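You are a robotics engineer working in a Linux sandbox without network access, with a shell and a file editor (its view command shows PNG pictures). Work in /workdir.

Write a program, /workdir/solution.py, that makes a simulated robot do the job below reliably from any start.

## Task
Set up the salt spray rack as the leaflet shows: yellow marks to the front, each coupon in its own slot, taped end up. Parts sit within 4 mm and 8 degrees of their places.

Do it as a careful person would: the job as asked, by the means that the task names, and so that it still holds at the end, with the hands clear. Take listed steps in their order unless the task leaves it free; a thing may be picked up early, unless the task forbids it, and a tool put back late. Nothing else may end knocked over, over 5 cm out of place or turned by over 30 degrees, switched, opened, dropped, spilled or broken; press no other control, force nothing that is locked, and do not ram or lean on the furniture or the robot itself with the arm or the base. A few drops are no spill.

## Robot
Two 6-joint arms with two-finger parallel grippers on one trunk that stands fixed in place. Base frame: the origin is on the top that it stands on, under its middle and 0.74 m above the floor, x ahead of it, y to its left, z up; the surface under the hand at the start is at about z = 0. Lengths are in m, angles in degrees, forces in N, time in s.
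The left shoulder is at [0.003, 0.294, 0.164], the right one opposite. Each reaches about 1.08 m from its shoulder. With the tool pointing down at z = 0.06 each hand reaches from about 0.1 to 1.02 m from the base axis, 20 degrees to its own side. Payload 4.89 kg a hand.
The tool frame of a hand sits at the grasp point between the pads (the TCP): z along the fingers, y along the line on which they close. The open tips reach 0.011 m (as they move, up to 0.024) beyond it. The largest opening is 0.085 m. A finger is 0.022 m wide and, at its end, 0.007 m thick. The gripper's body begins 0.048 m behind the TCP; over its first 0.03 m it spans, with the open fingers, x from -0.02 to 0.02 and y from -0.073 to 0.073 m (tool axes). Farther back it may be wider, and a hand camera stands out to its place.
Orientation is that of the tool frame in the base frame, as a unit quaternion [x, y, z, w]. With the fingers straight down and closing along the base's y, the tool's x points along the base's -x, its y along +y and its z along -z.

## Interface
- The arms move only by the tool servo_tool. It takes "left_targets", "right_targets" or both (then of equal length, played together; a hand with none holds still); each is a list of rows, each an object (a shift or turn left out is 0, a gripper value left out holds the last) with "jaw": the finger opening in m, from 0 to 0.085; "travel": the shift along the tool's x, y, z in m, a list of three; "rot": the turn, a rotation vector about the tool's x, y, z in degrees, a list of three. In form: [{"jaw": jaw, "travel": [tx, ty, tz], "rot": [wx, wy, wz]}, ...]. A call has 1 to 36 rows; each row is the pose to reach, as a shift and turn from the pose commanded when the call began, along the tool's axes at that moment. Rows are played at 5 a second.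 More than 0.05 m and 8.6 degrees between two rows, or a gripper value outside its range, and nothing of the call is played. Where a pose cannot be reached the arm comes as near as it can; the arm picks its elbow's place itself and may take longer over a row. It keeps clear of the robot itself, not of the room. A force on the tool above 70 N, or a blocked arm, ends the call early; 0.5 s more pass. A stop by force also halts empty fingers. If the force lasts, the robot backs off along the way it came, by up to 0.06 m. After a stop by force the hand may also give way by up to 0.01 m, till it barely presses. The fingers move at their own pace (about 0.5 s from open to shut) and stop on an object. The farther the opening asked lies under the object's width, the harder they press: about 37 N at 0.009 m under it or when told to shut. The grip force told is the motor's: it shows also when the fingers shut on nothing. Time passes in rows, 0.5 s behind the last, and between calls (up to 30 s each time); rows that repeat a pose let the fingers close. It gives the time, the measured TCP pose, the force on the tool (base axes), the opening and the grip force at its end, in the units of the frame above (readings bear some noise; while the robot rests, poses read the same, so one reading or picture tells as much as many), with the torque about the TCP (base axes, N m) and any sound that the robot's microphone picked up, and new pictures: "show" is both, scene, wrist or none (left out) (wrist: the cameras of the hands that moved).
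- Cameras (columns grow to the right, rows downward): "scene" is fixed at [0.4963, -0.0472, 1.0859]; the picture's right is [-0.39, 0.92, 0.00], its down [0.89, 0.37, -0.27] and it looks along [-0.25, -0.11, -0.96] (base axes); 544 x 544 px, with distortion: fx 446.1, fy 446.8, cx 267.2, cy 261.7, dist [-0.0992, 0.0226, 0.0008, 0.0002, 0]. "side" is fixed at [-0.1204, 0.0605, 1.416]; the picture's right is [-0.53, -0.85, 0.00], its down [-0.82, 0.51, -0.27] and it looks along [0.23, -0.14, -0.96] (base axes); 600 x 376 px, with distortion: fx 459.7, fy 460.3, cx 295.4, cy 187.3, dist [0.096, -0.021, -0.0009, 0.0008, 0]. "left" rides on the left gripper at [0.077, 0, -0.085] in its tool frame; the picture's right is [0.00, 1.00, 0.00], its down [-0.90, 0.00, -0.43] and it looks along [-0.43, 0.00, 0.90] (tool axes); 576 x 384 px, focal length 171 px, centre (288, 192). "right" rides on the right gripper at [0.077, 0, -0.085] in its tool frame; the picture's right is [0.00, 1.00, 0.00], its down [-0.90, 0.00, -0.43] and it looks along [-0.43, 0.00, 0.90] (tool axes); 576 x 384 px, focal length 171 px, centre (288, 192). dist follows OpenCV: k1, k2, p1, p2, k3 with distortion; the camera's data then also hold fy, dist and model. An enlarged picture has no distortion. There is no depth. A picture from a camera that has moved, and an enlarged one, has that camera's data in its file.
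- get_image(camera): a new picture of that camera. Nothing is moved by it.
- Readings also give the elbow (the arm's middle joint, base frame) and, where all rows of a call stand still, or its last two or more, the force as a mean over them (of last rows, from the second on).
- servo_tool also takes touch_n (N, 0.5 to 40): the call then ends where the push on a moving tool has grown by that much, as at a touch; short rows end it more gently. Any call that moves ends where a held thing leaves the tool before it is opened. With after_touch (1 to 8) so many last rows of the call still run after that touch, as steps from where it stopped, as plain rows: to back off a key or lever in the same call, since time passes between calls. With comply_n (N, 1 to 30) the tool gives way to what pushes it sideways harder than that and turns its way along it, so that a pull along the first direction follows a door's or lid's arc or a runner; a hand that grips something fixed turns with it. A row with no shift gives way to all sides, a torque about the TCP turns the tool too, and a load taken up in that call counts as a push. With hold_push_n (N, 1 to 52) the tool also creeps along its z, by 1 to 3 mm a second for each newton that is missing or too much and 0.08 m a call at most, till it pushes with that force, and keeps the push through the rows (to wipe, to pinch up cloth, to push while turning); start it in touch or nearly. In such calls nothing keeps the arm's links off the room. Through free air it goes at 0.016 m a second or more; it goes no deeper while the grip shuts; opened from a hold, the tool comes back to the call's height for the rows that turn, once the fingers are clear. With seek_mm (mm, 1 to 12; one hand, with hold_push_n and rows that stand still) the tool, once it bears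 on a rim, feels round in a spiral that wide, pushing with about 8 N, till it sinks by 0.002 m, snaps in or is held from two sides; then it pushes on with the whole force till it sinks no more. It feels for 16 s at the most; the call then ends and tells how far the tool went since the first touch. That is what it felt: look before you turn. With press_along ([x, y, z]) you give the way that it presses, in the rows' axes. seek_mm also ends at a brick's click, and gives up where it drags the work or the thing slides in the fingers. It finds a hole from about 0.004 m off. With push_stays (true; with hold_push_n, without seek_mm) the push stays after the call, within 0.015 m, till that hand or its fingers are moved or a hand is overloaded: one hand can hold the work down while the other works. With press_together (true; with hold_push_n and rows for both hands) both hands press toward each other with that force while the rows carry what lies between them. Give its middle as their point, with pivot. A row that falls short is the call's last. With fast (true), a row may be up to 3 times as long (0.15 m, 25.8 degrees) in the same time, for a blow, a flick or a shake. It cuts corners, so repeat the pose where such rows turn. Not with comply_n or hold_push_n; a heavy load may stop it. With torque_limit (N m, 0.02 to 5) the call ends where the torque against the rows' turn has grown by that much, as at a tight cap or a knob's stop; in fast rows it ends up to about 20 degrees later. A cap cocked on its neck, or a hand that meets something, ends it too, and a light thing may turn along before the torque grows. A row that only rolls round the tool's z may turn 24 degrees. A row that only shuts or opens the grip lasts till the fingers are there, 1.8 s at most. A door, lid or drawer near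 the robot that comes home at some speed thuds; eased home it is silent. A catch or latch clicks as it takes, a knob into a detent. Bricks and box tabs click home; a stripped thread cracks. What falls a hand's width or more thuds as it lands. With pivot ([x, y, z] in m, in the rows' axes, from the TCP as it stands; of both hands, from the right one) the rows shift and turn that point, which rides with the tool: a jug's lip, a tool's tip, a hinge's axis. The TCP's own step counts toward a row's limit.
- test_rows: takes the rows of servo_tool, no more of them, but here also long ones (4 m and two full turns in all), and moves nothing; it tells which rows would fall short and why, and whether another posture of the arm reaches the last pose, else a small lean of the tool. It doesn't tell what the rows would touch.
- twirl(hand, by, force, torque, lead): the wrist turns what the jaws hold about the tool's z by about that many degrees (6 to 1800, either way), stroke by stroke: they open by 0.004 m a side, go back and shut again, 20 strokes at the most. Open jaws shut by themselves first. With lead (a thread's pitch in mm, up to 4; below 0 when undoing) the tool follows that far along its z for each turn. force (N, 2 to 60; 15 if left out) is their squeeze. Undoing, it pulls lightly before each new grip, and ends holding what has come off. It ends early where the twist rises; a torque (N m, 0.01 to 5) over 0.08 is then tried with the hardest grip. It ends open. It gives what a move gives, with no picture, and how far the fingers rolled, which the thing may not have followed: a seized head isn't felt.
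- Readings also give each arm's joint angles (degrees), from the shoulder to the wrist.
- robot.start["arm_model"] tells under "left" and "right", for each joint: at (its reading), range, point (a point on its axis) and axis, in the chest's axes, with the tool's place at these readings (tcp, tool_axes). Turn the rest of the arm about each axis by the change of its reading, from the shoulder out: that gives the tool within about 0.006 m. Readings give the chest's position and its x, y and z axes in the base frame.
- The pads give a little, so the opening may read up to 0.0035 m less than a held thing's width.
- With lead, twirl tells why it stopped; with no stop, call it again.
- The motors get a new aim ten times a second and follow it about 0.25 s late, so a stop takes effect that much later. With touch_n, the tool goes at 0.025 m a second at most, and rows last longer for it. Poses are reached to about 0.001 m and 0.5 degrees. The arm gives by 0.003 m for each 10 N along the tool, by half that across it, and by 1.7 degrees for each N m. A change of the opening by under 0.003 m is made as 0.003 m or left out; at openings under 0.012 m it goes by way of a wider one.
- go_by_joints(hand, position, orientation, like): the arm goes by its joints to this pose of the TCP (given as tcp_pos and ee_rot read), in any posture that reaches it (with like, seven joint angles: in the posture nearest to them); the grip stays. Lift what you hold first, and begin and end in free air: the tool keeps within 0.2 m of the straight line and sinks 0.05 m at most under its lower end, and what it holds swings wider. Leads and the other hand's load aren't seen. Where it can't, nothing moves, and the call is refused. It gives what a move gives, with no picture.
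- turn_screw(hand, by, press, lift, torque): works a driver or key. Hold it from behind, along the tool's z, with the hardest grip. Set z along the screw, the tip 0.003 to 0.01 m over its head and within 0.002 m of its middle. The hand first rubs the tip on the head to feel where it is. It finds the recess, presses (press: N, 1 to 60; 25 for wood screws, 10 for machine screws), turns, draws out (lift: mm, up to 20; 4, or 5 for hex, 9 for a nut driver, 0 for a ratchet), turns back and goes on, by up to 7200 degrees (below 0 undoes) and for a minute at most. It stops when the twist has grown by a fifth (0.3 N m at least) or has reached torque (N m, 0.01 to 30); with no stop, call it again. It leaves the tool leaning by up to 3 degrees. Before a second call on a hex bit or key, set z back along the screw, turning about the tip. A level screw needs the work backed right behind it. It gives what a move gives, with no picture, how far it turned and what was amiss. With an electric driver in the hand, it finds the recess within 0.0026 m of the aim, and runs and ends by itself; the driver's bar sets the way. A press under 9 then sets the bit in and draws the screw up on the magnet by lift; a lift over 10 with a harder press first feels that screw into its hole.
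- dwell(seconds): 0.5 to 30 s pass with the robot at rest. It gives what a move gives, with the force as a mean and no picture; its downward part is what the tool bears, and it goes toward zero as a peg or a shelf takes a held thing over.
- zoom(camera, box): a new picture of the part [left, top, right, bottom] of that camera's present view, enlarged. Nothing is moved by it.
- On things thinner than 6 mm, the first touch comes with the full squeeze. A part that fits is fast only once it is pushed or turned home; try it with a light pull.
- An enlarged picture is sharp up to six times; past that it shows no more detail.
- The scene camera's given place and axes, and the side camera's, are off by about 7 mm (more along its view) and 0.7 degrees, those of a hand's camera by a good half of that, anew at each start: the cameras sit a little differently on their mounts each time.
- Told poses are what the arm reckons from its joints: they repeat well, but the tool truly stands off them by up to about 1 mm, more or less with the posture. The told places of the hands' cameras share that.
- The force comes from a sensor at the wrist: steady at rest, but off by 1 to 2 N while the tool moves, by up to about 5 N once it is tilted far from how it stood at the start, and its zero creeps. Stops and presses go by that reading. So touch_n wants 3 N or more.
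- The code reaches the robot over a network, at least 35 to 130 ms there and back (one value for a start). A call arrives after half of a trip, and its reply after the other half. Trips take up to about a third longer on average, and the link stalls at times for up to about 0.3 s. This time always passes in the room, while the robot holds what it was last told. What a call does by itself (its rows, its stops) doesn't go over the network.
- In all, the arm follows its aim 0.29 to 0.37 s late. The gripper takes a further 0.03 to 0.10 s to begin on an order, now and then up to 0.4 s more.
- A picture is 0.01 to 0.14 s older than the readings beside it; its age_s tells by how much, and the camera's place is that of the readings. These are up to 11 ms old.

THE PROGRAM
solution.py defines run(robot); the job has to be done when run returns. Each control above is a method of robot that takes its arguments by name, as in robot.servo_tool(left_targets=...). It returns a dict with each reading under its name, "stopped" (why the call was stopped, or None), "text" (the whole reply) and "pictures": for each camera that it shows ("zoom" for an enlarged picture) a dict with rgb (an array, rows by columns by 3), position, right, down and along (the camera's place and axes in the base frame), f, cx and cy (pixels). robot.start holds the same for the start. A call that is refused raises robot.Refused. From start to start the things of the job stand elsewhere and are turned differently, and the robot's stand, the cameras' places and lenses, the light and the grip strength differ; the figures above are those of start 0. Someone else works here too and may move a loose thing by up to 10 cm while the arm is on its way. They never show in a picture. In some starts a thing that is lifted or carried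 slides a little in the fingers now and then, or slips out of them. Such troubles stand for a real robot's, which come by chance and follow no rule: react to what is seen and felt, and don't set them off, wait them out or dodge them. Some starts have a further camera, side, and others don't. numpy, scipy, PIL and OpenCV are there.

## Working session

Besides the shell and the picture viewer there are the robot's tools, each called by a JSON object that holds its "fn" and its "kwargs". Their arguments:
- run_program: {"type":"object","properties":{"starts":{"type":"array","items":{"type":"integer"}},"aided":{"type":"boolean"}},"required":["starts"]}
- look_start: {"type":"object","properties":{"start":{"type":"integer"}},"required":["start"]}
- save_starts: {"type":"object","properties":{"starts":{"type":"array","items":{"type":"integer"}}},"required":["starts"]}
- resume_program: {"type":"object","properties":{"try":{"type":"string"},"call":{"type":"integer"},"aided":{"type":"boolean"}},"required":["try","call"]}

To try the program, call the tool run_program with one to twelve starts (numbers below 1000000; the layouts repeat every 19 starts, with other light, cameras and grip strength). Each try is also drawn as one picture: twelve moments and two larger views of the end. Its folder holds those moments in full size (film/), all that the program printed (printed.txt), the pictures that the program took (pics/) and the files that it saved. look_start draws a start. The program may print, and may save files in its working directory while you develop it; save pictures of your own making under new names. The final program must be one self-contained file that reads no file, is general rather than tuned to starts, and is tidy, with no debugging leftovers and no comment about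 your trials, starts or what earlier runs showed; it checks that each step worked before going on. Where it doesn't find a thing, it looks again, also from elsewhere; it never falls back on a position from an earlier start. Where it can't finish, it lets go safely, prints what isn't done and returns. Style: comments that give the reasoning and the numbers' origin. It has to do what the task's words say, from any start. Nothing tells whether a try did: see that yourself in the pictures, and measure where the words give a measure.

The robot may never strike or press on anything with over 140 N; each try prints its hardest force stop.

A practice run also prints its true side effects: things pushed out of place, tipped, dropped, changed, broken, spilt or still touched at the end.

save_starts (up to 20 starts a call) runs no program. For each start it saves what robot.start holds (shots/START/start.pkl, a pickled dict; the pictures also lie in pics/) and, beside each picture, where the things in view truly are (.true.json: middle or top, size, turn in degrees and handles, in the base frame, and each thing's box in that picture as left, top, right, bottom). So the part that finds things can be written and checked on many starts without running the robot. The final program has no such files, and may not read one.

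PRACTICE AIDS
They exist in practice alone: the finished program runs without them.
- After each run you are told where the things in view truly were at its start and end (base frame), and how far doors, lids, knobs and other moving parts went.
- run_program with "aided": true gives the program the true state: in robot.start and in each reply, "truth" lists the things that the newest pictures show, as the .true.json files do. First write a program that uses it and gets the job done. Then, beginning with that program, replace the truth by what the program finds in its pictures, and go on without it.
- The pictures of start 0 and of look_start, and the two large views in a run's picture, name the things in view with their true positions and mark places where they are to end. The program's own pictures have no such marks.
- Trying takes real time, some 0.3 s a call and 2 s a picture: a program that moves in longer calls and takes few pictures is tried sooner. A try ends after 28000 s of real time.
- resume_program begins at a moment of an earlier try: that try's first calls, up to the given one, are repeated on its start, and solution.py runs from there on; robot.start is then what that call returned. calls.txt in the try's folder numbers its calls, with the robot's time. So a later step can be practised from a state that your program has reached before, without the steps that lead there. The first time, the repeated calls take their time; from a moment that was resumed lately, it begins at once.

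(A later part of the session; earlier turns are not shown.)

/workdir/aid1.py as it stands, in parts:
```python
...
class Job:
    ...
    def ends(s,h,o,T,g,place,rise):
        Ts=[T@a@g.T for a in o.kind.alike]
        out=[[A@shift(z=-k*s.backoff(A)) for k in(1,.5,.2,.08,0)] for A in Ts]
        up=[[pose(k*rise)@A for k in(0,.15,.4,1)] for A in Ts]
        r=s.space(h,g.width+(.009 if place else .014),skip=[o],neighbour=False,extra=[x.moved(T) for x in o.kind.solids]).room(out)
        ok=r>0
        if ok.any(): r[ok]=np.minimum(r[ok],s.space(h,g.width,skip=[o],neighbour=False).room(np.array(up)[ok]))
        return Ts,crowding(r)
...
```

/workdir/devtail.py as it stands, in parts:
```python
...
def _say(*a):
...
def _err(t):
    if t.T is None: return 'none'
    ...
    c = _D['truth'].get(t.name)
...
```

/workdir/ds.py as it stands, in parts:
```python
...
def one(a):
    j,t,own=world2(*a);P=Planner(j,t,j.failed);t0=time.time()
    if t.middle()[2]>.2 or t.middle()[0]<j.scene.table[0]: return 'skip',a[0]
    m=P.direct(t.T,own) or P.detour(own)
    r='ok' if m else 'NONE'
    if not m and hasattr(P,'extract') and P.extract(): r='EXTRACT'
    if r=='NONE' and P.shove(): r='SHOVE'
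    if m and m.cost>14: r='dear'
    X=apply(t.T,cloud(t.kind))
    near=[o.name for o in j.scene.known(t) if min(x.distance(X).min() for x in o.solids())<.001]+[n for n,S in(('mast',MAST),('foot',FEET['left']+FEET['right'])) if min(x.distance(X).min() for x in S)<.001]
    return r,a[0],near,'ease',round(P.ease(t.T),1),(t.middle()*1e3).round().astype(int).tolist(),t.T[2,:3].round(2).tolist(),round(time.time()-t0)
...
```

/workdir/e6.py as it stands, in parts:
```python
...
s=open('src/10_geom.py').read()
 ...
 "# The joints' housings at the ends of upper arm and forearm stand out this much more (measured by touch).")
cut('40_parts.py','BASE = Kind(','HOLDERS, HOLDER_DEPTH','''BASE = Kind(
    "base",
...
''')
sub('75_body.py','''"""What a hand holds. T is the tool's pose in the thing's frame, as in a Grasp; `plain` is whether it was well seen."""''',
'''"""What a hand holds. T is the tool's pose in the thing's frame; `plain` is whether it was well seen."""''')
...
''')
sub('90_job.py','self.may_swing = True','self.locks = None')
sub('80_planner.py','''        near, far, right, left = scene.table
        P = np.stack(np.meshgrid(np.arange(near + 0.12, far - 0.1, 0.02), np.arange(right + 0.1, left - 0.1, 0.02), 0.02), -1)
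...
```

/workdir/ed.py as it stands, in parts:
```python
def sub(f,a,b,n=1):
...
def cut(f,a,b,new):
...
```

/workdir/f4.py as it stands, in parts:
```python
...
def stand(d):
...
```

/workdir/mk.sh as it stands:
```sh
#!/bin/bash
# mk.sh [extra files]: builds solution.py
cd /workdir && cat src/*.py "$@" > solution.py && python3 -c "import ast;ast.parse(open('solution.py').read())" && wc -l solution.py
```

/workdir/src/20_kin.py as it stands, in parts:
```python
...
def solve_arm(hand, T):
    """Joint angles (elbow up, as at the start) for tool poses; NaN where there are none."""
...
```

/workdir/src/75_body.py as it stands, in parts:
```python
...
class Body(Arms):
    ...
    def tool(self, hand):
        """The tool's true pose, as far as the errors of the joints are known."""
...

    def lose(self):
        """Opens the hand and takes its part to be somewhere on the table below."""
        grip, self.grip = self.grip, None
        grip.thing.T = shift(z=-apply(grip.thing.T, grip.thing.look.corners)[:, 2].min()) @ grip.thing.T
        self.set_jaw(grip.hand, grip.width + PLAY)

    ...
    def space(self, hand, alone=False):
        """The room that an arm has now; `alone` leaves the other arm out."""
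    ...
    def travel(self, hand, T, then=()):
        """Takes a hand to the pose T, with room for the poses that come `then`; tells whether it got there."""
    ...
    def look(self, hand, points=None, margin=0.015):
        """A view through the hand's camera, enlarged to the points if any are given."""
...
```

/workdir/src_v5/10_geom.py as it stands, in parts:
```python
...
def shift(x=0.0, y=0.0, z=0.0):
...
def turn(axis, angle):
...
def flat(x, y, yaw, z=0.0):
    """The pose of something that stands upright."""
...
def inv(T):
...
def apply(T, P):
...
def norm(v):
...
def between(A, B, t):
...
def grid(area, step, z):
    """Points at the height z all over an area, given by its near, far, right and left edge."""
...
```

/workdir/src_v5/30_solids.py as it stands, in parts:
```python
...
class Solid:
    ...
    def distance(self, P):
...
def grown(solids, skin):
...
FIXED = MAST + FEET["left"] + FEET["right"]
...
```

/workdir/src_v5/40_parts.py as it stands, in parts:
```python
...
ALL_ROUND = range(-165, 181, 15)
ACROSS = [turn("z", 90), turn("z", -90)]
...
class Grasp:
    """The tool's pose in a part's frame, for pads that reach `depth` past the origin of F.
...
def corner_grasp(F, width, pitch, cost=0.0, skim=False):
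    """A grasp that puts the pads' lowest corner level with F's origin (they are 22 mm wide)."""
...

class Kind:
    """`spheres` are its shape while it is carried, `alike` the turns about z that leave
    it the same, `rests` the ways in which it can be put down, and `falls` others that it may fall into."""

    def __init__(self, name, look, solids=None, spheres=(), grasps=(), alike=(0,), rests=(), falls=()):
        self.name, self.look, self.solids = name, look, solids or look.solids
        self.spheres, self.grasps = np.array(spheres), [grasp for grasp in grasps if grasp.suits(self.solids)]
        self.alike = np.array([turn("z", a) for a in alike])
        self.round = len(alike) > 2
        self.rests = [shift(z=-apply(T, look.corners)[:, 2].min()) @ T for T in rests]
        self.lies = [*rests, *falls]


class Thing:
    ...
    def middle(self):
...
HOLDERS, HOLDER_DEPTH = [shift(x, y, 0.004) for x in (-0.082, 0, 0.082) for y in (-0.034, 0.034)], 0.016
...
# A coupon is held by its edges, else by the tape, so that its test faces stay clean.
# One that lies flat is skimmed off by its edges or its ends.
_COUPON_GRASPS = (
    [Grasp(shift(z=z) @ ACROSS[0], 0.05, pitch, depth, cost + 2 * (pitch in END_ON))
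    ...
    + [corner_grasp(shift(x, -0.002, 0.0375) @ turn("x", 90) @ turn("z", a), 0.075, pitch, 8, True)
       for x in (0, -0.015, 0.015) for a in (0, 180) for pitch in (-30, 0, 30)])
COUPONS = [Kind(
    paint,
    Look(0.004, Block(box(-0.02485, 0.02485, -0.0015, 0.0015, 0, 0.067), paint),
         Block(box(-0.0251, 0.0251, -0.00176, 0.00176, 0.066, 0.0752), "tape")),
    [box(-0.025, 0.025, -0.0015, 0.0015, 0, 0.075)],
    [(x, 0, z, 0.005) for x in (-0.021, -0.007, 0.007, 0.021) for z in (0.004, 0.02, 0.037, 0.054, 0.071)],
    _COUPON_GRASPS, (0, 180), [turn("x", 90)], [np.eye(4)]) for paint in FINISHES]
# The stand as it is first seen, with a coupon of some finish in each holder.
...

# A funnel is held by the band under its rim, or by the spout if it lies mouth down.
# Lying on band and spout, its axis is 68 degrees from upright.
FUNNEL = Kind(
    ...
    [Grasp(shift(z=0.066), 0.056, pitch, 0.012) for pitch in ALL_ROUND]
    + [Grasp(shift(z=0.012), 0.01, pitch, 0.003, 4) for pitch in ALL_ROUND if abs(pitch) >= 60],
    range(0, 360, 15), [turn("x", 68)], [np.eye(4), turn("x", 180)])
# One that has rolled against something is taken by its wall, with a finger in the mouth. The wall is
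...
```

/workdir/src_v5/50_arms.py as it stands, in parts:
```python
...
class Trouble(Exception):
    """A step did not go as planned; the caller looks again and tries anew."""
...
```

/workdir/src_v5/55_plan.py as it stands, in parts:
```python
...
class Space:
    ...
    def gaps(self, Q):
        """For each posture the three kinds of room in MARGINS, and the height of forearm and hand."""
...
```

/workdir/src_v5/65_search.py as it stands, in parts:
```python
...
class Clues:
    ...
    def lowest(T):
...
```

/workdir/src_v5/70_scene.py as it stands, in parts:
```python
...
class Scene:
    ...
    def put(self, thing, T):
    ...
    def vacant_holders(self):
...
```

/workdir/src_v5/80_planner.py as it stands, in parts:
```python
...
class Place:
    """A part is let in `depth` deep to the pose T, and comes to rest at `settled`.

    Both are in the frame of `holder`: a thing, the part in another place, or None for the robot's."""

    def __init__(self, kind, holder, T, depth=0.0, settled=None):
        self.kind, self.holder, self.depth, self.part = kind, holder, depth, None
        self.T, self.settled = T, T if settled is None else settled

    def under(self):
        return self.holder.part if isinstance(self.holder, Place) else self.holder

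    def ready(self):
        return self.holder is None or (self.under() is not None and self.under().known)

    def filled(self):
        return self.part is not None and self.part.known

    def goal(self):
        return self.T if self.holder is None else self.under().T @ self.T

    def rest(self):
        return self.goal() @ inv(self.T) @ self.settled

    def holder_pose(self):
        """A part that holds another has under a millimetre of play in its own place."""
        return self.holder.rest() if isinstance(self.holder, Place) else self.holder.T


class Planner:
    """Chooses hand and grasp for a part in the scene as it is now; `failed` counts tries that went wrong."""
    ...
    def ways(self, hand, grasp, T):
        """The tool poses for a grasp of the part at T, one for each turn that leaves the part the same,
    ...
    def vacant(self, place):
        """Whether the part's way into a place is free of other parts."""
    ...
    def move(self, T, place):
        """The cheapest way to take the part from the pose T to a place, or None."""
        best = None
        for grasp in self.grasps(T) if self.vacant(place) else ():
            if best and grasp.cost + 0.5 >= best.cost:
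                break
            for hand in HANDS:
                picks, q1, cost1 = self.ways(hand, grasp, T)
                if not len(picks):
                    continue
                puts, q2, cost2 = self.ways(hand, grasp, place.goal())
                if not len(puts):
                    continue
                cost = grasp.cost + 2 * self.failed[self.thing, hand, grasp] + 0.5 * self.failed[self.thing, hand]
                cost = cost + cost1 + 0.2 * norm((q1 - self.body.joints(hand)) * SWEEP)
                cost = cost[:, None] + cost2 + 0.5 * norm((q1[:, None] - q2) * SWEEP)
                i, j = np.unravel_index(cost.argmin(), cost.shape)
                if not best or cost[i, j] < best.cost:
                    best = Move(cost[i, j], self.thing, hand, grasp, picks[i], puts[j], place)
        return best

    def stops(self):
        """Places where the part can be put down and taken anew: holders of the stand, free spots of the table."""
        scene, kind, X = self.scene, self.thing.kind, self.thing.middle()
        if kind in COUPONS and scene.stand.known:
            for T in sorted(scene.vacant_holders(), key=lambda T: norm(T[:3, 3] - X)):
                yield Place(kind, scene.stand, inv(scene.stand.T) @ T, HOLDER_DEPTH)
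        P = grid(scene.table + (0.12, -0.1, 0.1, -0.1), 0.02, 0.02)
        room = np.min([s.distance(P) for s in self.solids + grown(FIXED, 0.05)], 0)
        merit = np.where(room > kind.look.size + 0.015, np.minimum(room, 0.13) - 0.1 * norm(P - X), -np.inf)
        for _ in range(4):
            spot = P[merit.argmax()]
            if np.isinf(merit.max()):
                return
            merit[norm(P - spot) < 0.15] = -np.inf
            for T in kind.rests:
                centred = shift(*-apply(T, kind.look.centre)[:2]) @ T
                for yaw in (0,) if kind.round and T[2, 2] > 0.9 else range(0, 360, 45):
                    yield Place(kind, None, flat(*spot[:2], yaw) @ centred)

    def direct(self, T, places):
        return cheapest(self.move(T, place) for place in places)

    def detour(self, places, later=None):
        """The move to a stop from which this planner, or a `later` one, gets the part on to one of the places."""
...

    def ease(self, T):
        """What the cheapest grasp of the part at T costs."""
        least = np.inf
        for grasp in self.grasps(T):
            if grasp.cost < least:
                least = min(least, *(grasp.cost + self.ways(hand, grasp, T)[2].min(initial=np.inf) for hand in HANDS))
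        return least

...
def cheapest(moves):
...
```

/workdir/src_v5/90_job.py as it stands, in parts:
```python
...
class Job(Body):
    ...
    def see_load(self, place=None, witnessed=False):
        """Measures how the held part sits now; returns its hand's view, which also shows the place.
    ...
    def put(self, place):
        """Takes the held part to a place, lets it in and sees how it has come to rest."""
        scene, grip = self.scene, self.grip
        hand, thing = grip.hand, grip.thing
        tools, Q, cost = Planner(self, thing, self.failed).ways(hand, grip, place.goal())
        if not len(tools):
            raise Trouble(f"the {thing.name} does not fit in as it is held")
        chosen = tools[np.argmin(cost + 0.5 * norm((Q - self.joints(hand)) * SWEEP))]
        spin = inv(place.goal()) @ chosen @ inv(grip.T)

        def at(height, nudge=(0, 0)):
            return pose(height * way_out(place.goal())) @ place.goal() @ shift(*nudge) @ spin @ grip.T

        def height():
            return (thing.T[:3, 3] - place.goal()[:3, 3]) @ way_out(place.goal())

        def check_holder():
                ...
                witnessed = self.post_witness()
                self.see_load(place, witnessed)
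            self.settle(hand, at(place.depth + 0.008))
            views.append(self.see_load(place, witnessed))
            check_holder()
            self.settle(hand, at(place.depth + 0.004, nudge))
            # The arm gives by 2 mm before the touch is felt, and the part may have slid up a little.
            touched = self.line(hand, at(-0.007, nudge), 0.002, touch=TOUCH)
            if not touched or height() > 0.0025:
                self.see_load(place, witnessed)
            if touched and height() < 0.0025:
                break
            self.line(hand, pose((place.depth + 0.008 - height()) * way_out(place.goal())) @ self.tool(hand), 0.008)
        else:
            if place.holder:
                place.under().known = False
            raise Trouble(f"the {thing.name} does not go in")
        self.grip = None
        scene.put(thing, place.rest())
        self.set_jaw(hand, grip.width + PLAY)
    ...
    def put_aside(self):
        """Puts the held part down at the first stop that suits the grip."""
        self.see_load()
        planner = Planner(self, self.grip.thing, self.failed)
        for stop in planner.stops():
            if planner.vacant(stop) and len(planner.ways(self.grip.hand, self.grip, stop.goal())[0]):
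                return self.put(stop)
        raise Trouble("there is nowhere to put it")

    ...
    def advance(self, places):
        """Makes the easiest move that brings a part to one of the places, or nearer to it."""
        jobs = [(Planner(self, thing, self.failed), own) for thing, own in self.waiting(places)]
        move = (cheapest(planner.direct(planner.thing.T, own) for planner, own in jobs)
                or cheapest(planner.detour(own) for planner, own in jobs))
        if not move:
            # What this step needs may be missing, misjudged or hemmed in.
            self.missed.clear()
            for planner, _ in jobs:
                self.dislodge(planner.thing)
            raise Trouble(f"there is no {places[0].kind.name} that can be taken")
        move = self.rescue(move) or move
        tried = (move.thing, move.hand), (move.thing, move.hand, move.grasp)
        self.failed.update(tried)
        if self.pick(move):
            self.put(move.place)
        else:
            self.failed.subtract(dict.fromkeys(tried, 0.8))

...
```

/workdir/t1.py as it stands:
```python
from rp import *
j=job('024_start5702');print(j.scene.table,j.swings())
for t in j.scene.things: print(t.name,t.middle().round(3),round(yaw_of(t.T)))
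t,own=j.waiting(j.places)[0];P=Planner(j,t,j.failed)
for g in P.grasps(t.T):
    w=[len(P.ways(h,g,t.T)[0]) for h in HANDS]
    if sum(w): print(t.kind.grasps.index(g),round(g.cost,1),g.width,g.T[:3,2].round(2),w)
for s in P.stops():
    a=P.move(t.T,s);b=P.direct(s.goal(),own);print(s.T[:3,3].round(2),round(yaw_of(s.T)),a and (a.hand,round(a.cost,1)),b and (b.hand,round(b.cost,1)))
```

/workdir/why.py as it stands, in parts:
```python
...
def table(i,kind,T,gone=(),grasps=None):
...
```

```bash
cd /workdir && export OMP_NUM_THREADS=1 && python3 - <<'E'
from ed import *
sub('40_parts.py','''       for x in (0, -0.015, 0.015) for a in (0, 180) for pitch in (-30, 0, 30)])
''','''       for x in (0, -0.015, 0.015) for a in (0, 180) for pitch in (-30, 0, 30)]
    + [Grasp(shift(z=z) @ ACROSS[0], 0.05, pitch, 0.0015, 9)
       for z in (0.005, 0.027, 0.048, 0.07) for pitch in ALL_ROUND if abs(pitch) >= 45]
    + [Grasp(shift(x, 0, 0.0375) @ turn("x", 90) @ turn("z", a), 0.075, pitch, 0.003, 9)
       for x in (0, -0.018, 0.018) for a in (0, 180) for pitch in range(-90, 91, 15)]
    + [Grasp(shift(x, 0, z), 0.003, pitch, 0.003, 10)
       for x in (-0.02, 0.02) for z in (0.005, 0.038, 0.07) for pitch in ALL_ROUND[1::2]])
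''')
sub('40_parts.py','''# One that lies flat is skimmed off by its edges or its ends.
''','''# One that lies flat is skimmed off by its edges or its ends, and one that is propped up is taken by what stands out.
''')
sub('40_parts.py','''    + [Grasp(shift(z=0.012), 0.01, pitch, 0.003, 4) for pitch in ALL_ROUND if abs(pitch) >= 60],
''','''    + [corner_grasp(shift(z=0.069) @ turn("x", 180), 0.056, pitch, 3) for pitch in range(-60, 61, 15)]
    + [Grasp(shift(z=0.012), 0.01, pitch, 0.003, 4) for pitch in ALL_ROUND if abs(pitch) >= 60],
''')
sub('40_parts.py','''# A funnel is held by the band under its rim, or by the spout if it lies mouth down.
''','''# A funnel is held by the band under its rim, else by the spout.
''')
sub('80_planner.py','''    Both are in the frame of `holder`: a thing, the part in another place, or None for the robot's."""
''','''    Both are in the frame of `holder`: a thing, the part in another place, or None for the robot's. A place
    without a holder is on the table; there the fingers may touch first, and the part drops by `depth` at most."""
''')
sub('80_planner.py','''    def rest(self):
''','''    def lowest(self):
        """The part's lowest pose in which the hand must have room."""
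        return self.goal() if self.holder else shift(z=self.depth) @ self.goal()

    def home(self, height):
        """Whether a part that is stopped so high above T has passed the rim, and can be let go."""
        return height < (0.4 * self.depth if self.holder else self.depth + 0.004)

    def rest(self):
''')
sub('80_planner.py','''self.ways(hand, grasp, place.goal())''','''self.ways(hand, grasp, place.lowest())''')
cut('80_planner.py','    def stops(self):','    def direct(','''    def spots(self, lies):
        """Places in the roomiest spots of the table, for the part turned in these ways."""
        scene, kind, X = self.scene, self.thing.kind, self.thing.middle()
        P = grid(scene.table + (0.12, -0.1, 0.1, -0.1), 0.02, 0.02)
        room = np.min([s.distance(P) for s in self.solids + grown(FIXED, 0.05)], 0)
        merit = np.where(room > kind.look.size + 0.015, np.minimum(room, 0.13) - 0.1 * norm(P - X), -np.inf)
        for _ in range(4):
            spot = P[merit.argmax()]
            if np.isinf(merit.max()):
                return
            merit[norm(P - spot) < 0.15] = -np.inf
            for T in lies:
                centred = shift(*-apply(T, kind.look.centre)[:2]) @ grounded(kind.look, T)
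                for yaw in (0,) if kind.round and abs(T[2, 2]) > 0.99 else range(0, 360, 45):
                    yield Place(kind, None, flat(*spot[:2], yaw) @ centred, 0.008)

    def stops(self):
        """Places where the part can be put down and taken anew: holders of the stand, free spots of the table."""
        scene, kind = self.scene, self.thing.kind
        if kind in COUPONS and scene.stand.known:
            for T in sorted(scene.vacant_holders(), key=lambda T: norm(T[:3, 3] - self.thing.middle())):
                yield Place(kind, scene.stand, inv(scene.stand.T) @ T, HOLDER_DEPTH)
        yield from self.spots(kind.rests)

''')
sub('80_planner.py','''    def ease(self, T):
''','''    def extract(self):
        """A move that gets the part out into the open, if need be turned just as it lies; or None."""
        T = self.thing.T
        return next(filter(None, (self.move(T, spot) for spot in self.spots([*self.thing.kind.rests, T]))), None)

    def ease(self, T):
''')
sub('40_parts.py','''class Kind:
''','''def grounded(look, T):
    """The pose T, raised or lowered till the thing touches the table."""
    return shift(z=-apply(T, look.corners)[:, 2].min()) @ T


class Kind:
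''')
sub('40_parts.py','''[shift(z=-apply(T, look.corners)[:, 2].min()) @ T for T in rests]''','''[grounded(look, T) for T in rests]''')
sub('75_body.py','''shift(z=-apply(grip.thing.T, grip.thing.look.corners)[:, 2].min()) @ grip.thing.T''','''grounded(grip.thing.look, grip.thing.T)''')
E
./mk.sh devtail.py; python3 t1.py | head -50 | tail -34;  timeout 500 python3 ds.py 100 coupon
```

```text
2466 solution.py
green [ 0.3 -0.   0.1] -101
24 3.5 0.056 [0.3 0.  1. ] [0, 22]
25 3.5 0.056 [-0.3  0.   1. ] [0, 23]
23 4.0 0.056 [0.5 0.  0.9] [3, 12]
26 4.0 0.056 [-0.5  0.   0.9] [2, 11]
22 4.5 0.056 [0.7 0.  0.7] [1, 10]
27 4.5 0.056 [-0.7  0.   0.7] [2, 10]
28 5.0 0.056 [-0.9  0.   0.5] [0, 1]
32 8.0 0.01 [0.9 0.  0.5] [1, 5]
39 8.0 0.01 [-0.9  0.   0.5] [1, 5]
31 8.5 0.01 [0.7 0.  0.7] [2, 9]
40 8.5 0.01 [-0.7  0.   0.7] [3, 10]
30 9.0 0.01 [0.5 0.  0.9] [2, 11]
41 9.0 0.01 [-0.5  0.   0.9] [3, 12]
29 9.5 0.01 [0.3 0.  1. ] [0, 23]
42 9.5 0.01 [-0.3  0.   1. ] [0, 22]
43 10.0 0.01 [-0.  0.  1.] [0, 23]
[ 0.5 -0.4  0. ] 0 ('right', np.float64(9.0)) ('right', np.float64(3.6))
[ 0.5 -0.4  0. ] 45 ('right', np.float64(9.0)) ('right', np.float64(3.5))
[ 0.5 -0.4  0. ] 90 ('right', np.float64(9.5)) ('right', np.float64(3.5))
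[ 0.5 -0.5  0. ] 135 ('right', np.float64(9.2)) ('right', np.float64(2.9))
[ 0.5 -0.5  0. ] 180 None ('right', np.float64(2.1))
[ 0.6 -0.5  0. ] -135 None ('right', np.float64(2.0))
[ 0.6 -0.4  0. ] -90 None ('left', np.float64(2.7))
[ 0.6 -0.4  0. ] -45 ('right', np.float64(10.8)) ('right', np.float64(2.5))
[ 0.6 -0.6  0. ] 0 ('right', np.float64(9.0)) None
[ 0.6 -0.6  0. ] 45 ('right', np.float64(9.0)) None
[ 0.6 -0.6  0. ] 90 ('right', np.float64(9.2)) None
[ 0.6 -0.6  0. ] 135 None ('right', np.float64(3.9))
[ 0.6 -0.6  0. ] 180 None ('right', np.float64(1.9))
[ 0.6 -0.6  0. ] -135 None ('right', np.float64(2.3))
[ 0.6 -0.6  0. ] -90 None ('right', np.float64(3.0))
[ 0.6 -0.6  0. ] -45 None ('right', np.float64(5.5))
[ 0.6 -0.3  0. ] 0 None ('right', np.float64(2.2))
coupon Counter({'ok': 65, 'dear': 32, 'EXTRACT': 1, 'NONE': 1, 'SHOVE': 1})
   EXTRACT 44 ['stand'] ease 9.8 [273, 221, 11] [-0.39, 0.92, -0.0] 37
   NONE 50 ['base', 'comb', 'comb'] ease inf [264, 126, 23] [-0.87, -0.5, 0.0] 3
   SHOVE 53 ['stand', 'green'] ease inf [372, 268, 14] [-0.45, -0.89, 0.03] 3
```

```bash
cd /workdir && export OMP_NUM_THREADS=1 && timeout 570 python3 ds.py 80 funnel collector comb
```

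```text
funnel Counter({'ok': 78, 'SHOVE': 1, 'NONE': 1})
   SHOVE 30 [] ease inf [243, -504, 36] [0.0, 0.0, -1.0] 3
   NONE 38 [] ease inf [52, -54, 18] [0.0, 0.93, 0.37] 1
collector Counter({'ok': 76, 'SHOVE': 3, 'skip': 1})
   SHOVE 44 ['base'] ease inf [245, -123, 16] [-0.0, 1.0, 0.0] 6
   SHOVE 63 ['base'] ease inf [97, 5, 16] [0.0, 1.0, 0.0] 2
   SHOVE 76 ['rest'] ease inf [405, -223, 16] [0.0, 1.0, 0.0] 4
comb Counter({'ok': 76, 'SHOVE': 3, 'EXTRACT': 1})
   EXTRACT 20 ['collector'] ease 8.9 [514, -314, 13] [0.0, -0.0, -1.0] 3
   SHOVE 21 [] ease inf [160, -32, 13] [-0.0, -0.0, 1.0] 2
   SHOVE 72 ['foot'] ease inf [127, -327, 13] [0.0, -0.0, 1.0] 3
   SHOVE 78 ['base'] ease inf [304, -128, 45] [0.55, 0.0, 0.84] 1
```

```bash
cd /workdir && export OMP_NUM_THREADS=1 && python3 - <<'E'
from ed import *
cut('80_planner.py','    def extract(self):','    def ease(','''    def extract(self, places):
        """A move that gets the part out into the open, if need be turned just as it lies; or None.

        That is of no use if it is the places that are hemmed in."""
        T = self.thing.T
        spots = self.spots([*self.thing.kind.rests, T]) if any(self.move(p.goal(), p) for p in places) else ()
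        return next(filter(None, (self.move(T, spot) for spot in spots)), None)

''')
sub('90_job.py','''.ways(hand, grip, place.goal())''','''.ways(hand, grip, place.lowest())''')
sub('90_job.py','''spin = inv(place.goal()) @''','''spin = inv(place.lowest()) @''')
sub('90_job.py','''            if not touched or height() > 0.0025:
                self.see_load(place, witnessed)
            if touched and height() < 0.0025:
''','''            if not (touched and place.home(height())):
                self.see_load(place, witnessed)
            if touched and place.home(height()):
''')
sub('90_job.py','''        for stop in planner.stops():
            if planner.vacant(stop) and len(planner.ways(self.grip.hand, self.grip, stop.goal())[0]):
''','''        for stop in [*planner.stops(), *planner.spots([planner.thing.T])]:
            if planner.vacant(stop) and len(planner.ways(self.grip.hand, self.grip, stop.lowest())[0]):
''')
sub('90_job.py','''                or cheapest(planner.detour(own) for planner, own in jobs))
''','''                or cheapest(planner.detour(own) for planner, own in jobs)
                or cheapest(planner.extract(own) for planner, own in jobs))
''')
s=open('ds.py').read().replace("P.extract()","P.extract(own)");open('ds.py','w').write(s)
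E
./mk.sh devtail.py; cat dbg1.py dbg2.py dbg3.py; python3 fake.py 2 9 17 3:1 4:2 5:3
```

```text
2470 solution.py
_tr=Body.travel
def _tr2(s,h,T,then=()):
    r=_tr(s,h,T,then)
    if not r and len(then)>1 and not _D.get('said'):
        _D['said']=1;idle=other(h);now=s.joints(idle);sp=s.space(idle,alone=True)
        _say('DBG',h,s.joints(h),now,sp.swing,'goals',solve_arm(h,[T,*then]))
        parks=np.unique(sp.swung(PARKS+[0,0,0,0,0,now[5]]),axis=0);ok=sp.roomy(parks,OVER_LEAFLET);_say('DBG',len(parks),ok.sum())
        Q=solve_arm(h,[T,*then])
        _say('DBG',Space(h,OPEN,[],s.scene.table).gaps(Q)[:,2]*1e3, [(Space(h,OPEN,[],s.scene.table,neighbour=q).gaps(Q)[:,2]*1e3).round() for q in parks[ok][::12]])
    return r
Body.travel=_tr2
_follow0 = Arms.follow
def _follow3(self, hand, poses, *a, **k):
    Q = solve_arm(hand, np.asarray(poses))
    if np.isnan(Q).any():
        i = np.flatnonzero(np.isnan(Q[:, 0])); _say('NOIK', hand, len(i), len(Q), self.joints(hand), Q[max(i[0]-1,0)], Q[min(i[-1]+1,len(Q)-1)], Q[-1])
    return _follow0(self, hand, poses, *a, **k)
Arms.follow = _follow3

def inject(j):
    # forces pushes after the survey, and rim grasps for the funnels
    survey = Job.survey; ease = Planner.ease
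    def survey2(s):
        survey(s)
        for t in (s.scene.things[4], s.scene.things[8], s.scene.things[6], s.scene.things[6]):
            if not t.known: s.search(t)
            Planner.ease = lambda p, T: np.inf if T is p.thing.T else ease(p, T)
            try: s.dislodge(t)
            except Trouble: s.recover()
            Planner.ease = ease
            _say('SHOVED to', _err(t))
    Job.survey = survey2
    for g in FUNNEL.grasps:
        if g.width == 0.006: g.cost -= 6
        else: g.cost += 8
2 0 16s 485 comb:r2.1 comb:l3.2 red:r0.5 purp:r0.6 nick:r0.7 blac:r5.9F bras:r0.4 gree:r0.5 coll:r0.3 coll:r1.0 funn:l0.4 funn:r0.8 {} ['True']
9 0 19s 506 comb:l1.6 comb:l2.1 red:r1.0 purp:r1.4 nick:r0.9 blac:l12.2 gree:r0.6 bras:r0.8 coll:r0.3 coll:r3.1 funn:r0.4 funn:r0.5 {} []
3 1 15s 478 comb:l1.6 comb:r2.2 red:r0.4 purp:r0.7 nick:l1.1 blac:l7.4 gree:r0.7 bras:r0.7 coll:r0.2 coll:r0.6 funn:r0.2 funn:l0.5 {} ['True']
17 0 36s 544 comb:r2.2 comb:l6.1 purp:l2.0 blac:l8.4D red:r3.4 blac:r7.1F nick:r8.8F gree:r0.5 bras:r6.5F coll:r0.5 coll:r1.1 funn:r0.3 funn:r0.3 {} ['False', 'True', 'False']
4 2 20s 465 comb:l1.9 comb:r2.0 red:r0.6 purp:l1.0 nick:l0.8 blac:l0.9 bras:l0.7 gree:r0.8 coll:r0.2 coll:r0.3 funn:r0.3 funn:l5.0 {} []
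5 3 16s 447 comb:l1.9 comb:l3.7 red:r0.5 purp:r0.7 blac:r0.9 nick:r0.9 gree:r0.6 bras:r0.6 coll:r0.7 coll:l0.8 funn:l0.2 funn:l0.3 {} []
```

```bash
cd /workdir && cat > dbg4.py <<'E'

def inject(j):
    # lets go of some parts on their way, to practise taking them up again
    rng = np.random.default_rng(int(abs(j.tool('left')[0, 3]) * 1e6)); put = Job.put; done = set()
    def put2(s, place):
        t = s.grip.thing
        if place in s.places and t not in done and rng.uniform() < (0.55 if t.kind in COUPONS else 0.3):
            hand = s.grip.hand; tools, Q, cost = Planner(s, t, s.failed).ways(hand, s.grip, place.goal())
            if len(tools):
                A, B = s.tool(hand), shift(z=.04) @ tools[cost.argmin()]
                T = between(A, B, rng.uniform(0.15, 0.9))
                for _ in range(12):
                    q = solve_arm(hand, T)
                    if not np.isnan(q).any() and s.space(hand, True).gaps(q)[0, :3].min() > .012:
                        if s.travel(hand, T):
                            done.add(t); _say('INJECT drop', t.name, _err(t)); s.lose(); raise Trouble('injected')
                        break
                    T = shift(z=.01) @ T
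        done.add(t)
        return put(s, place)
    Job.put = put2
E
./mk.sh devtail.py dbg4.py
```

```text
2491 solution.py
```

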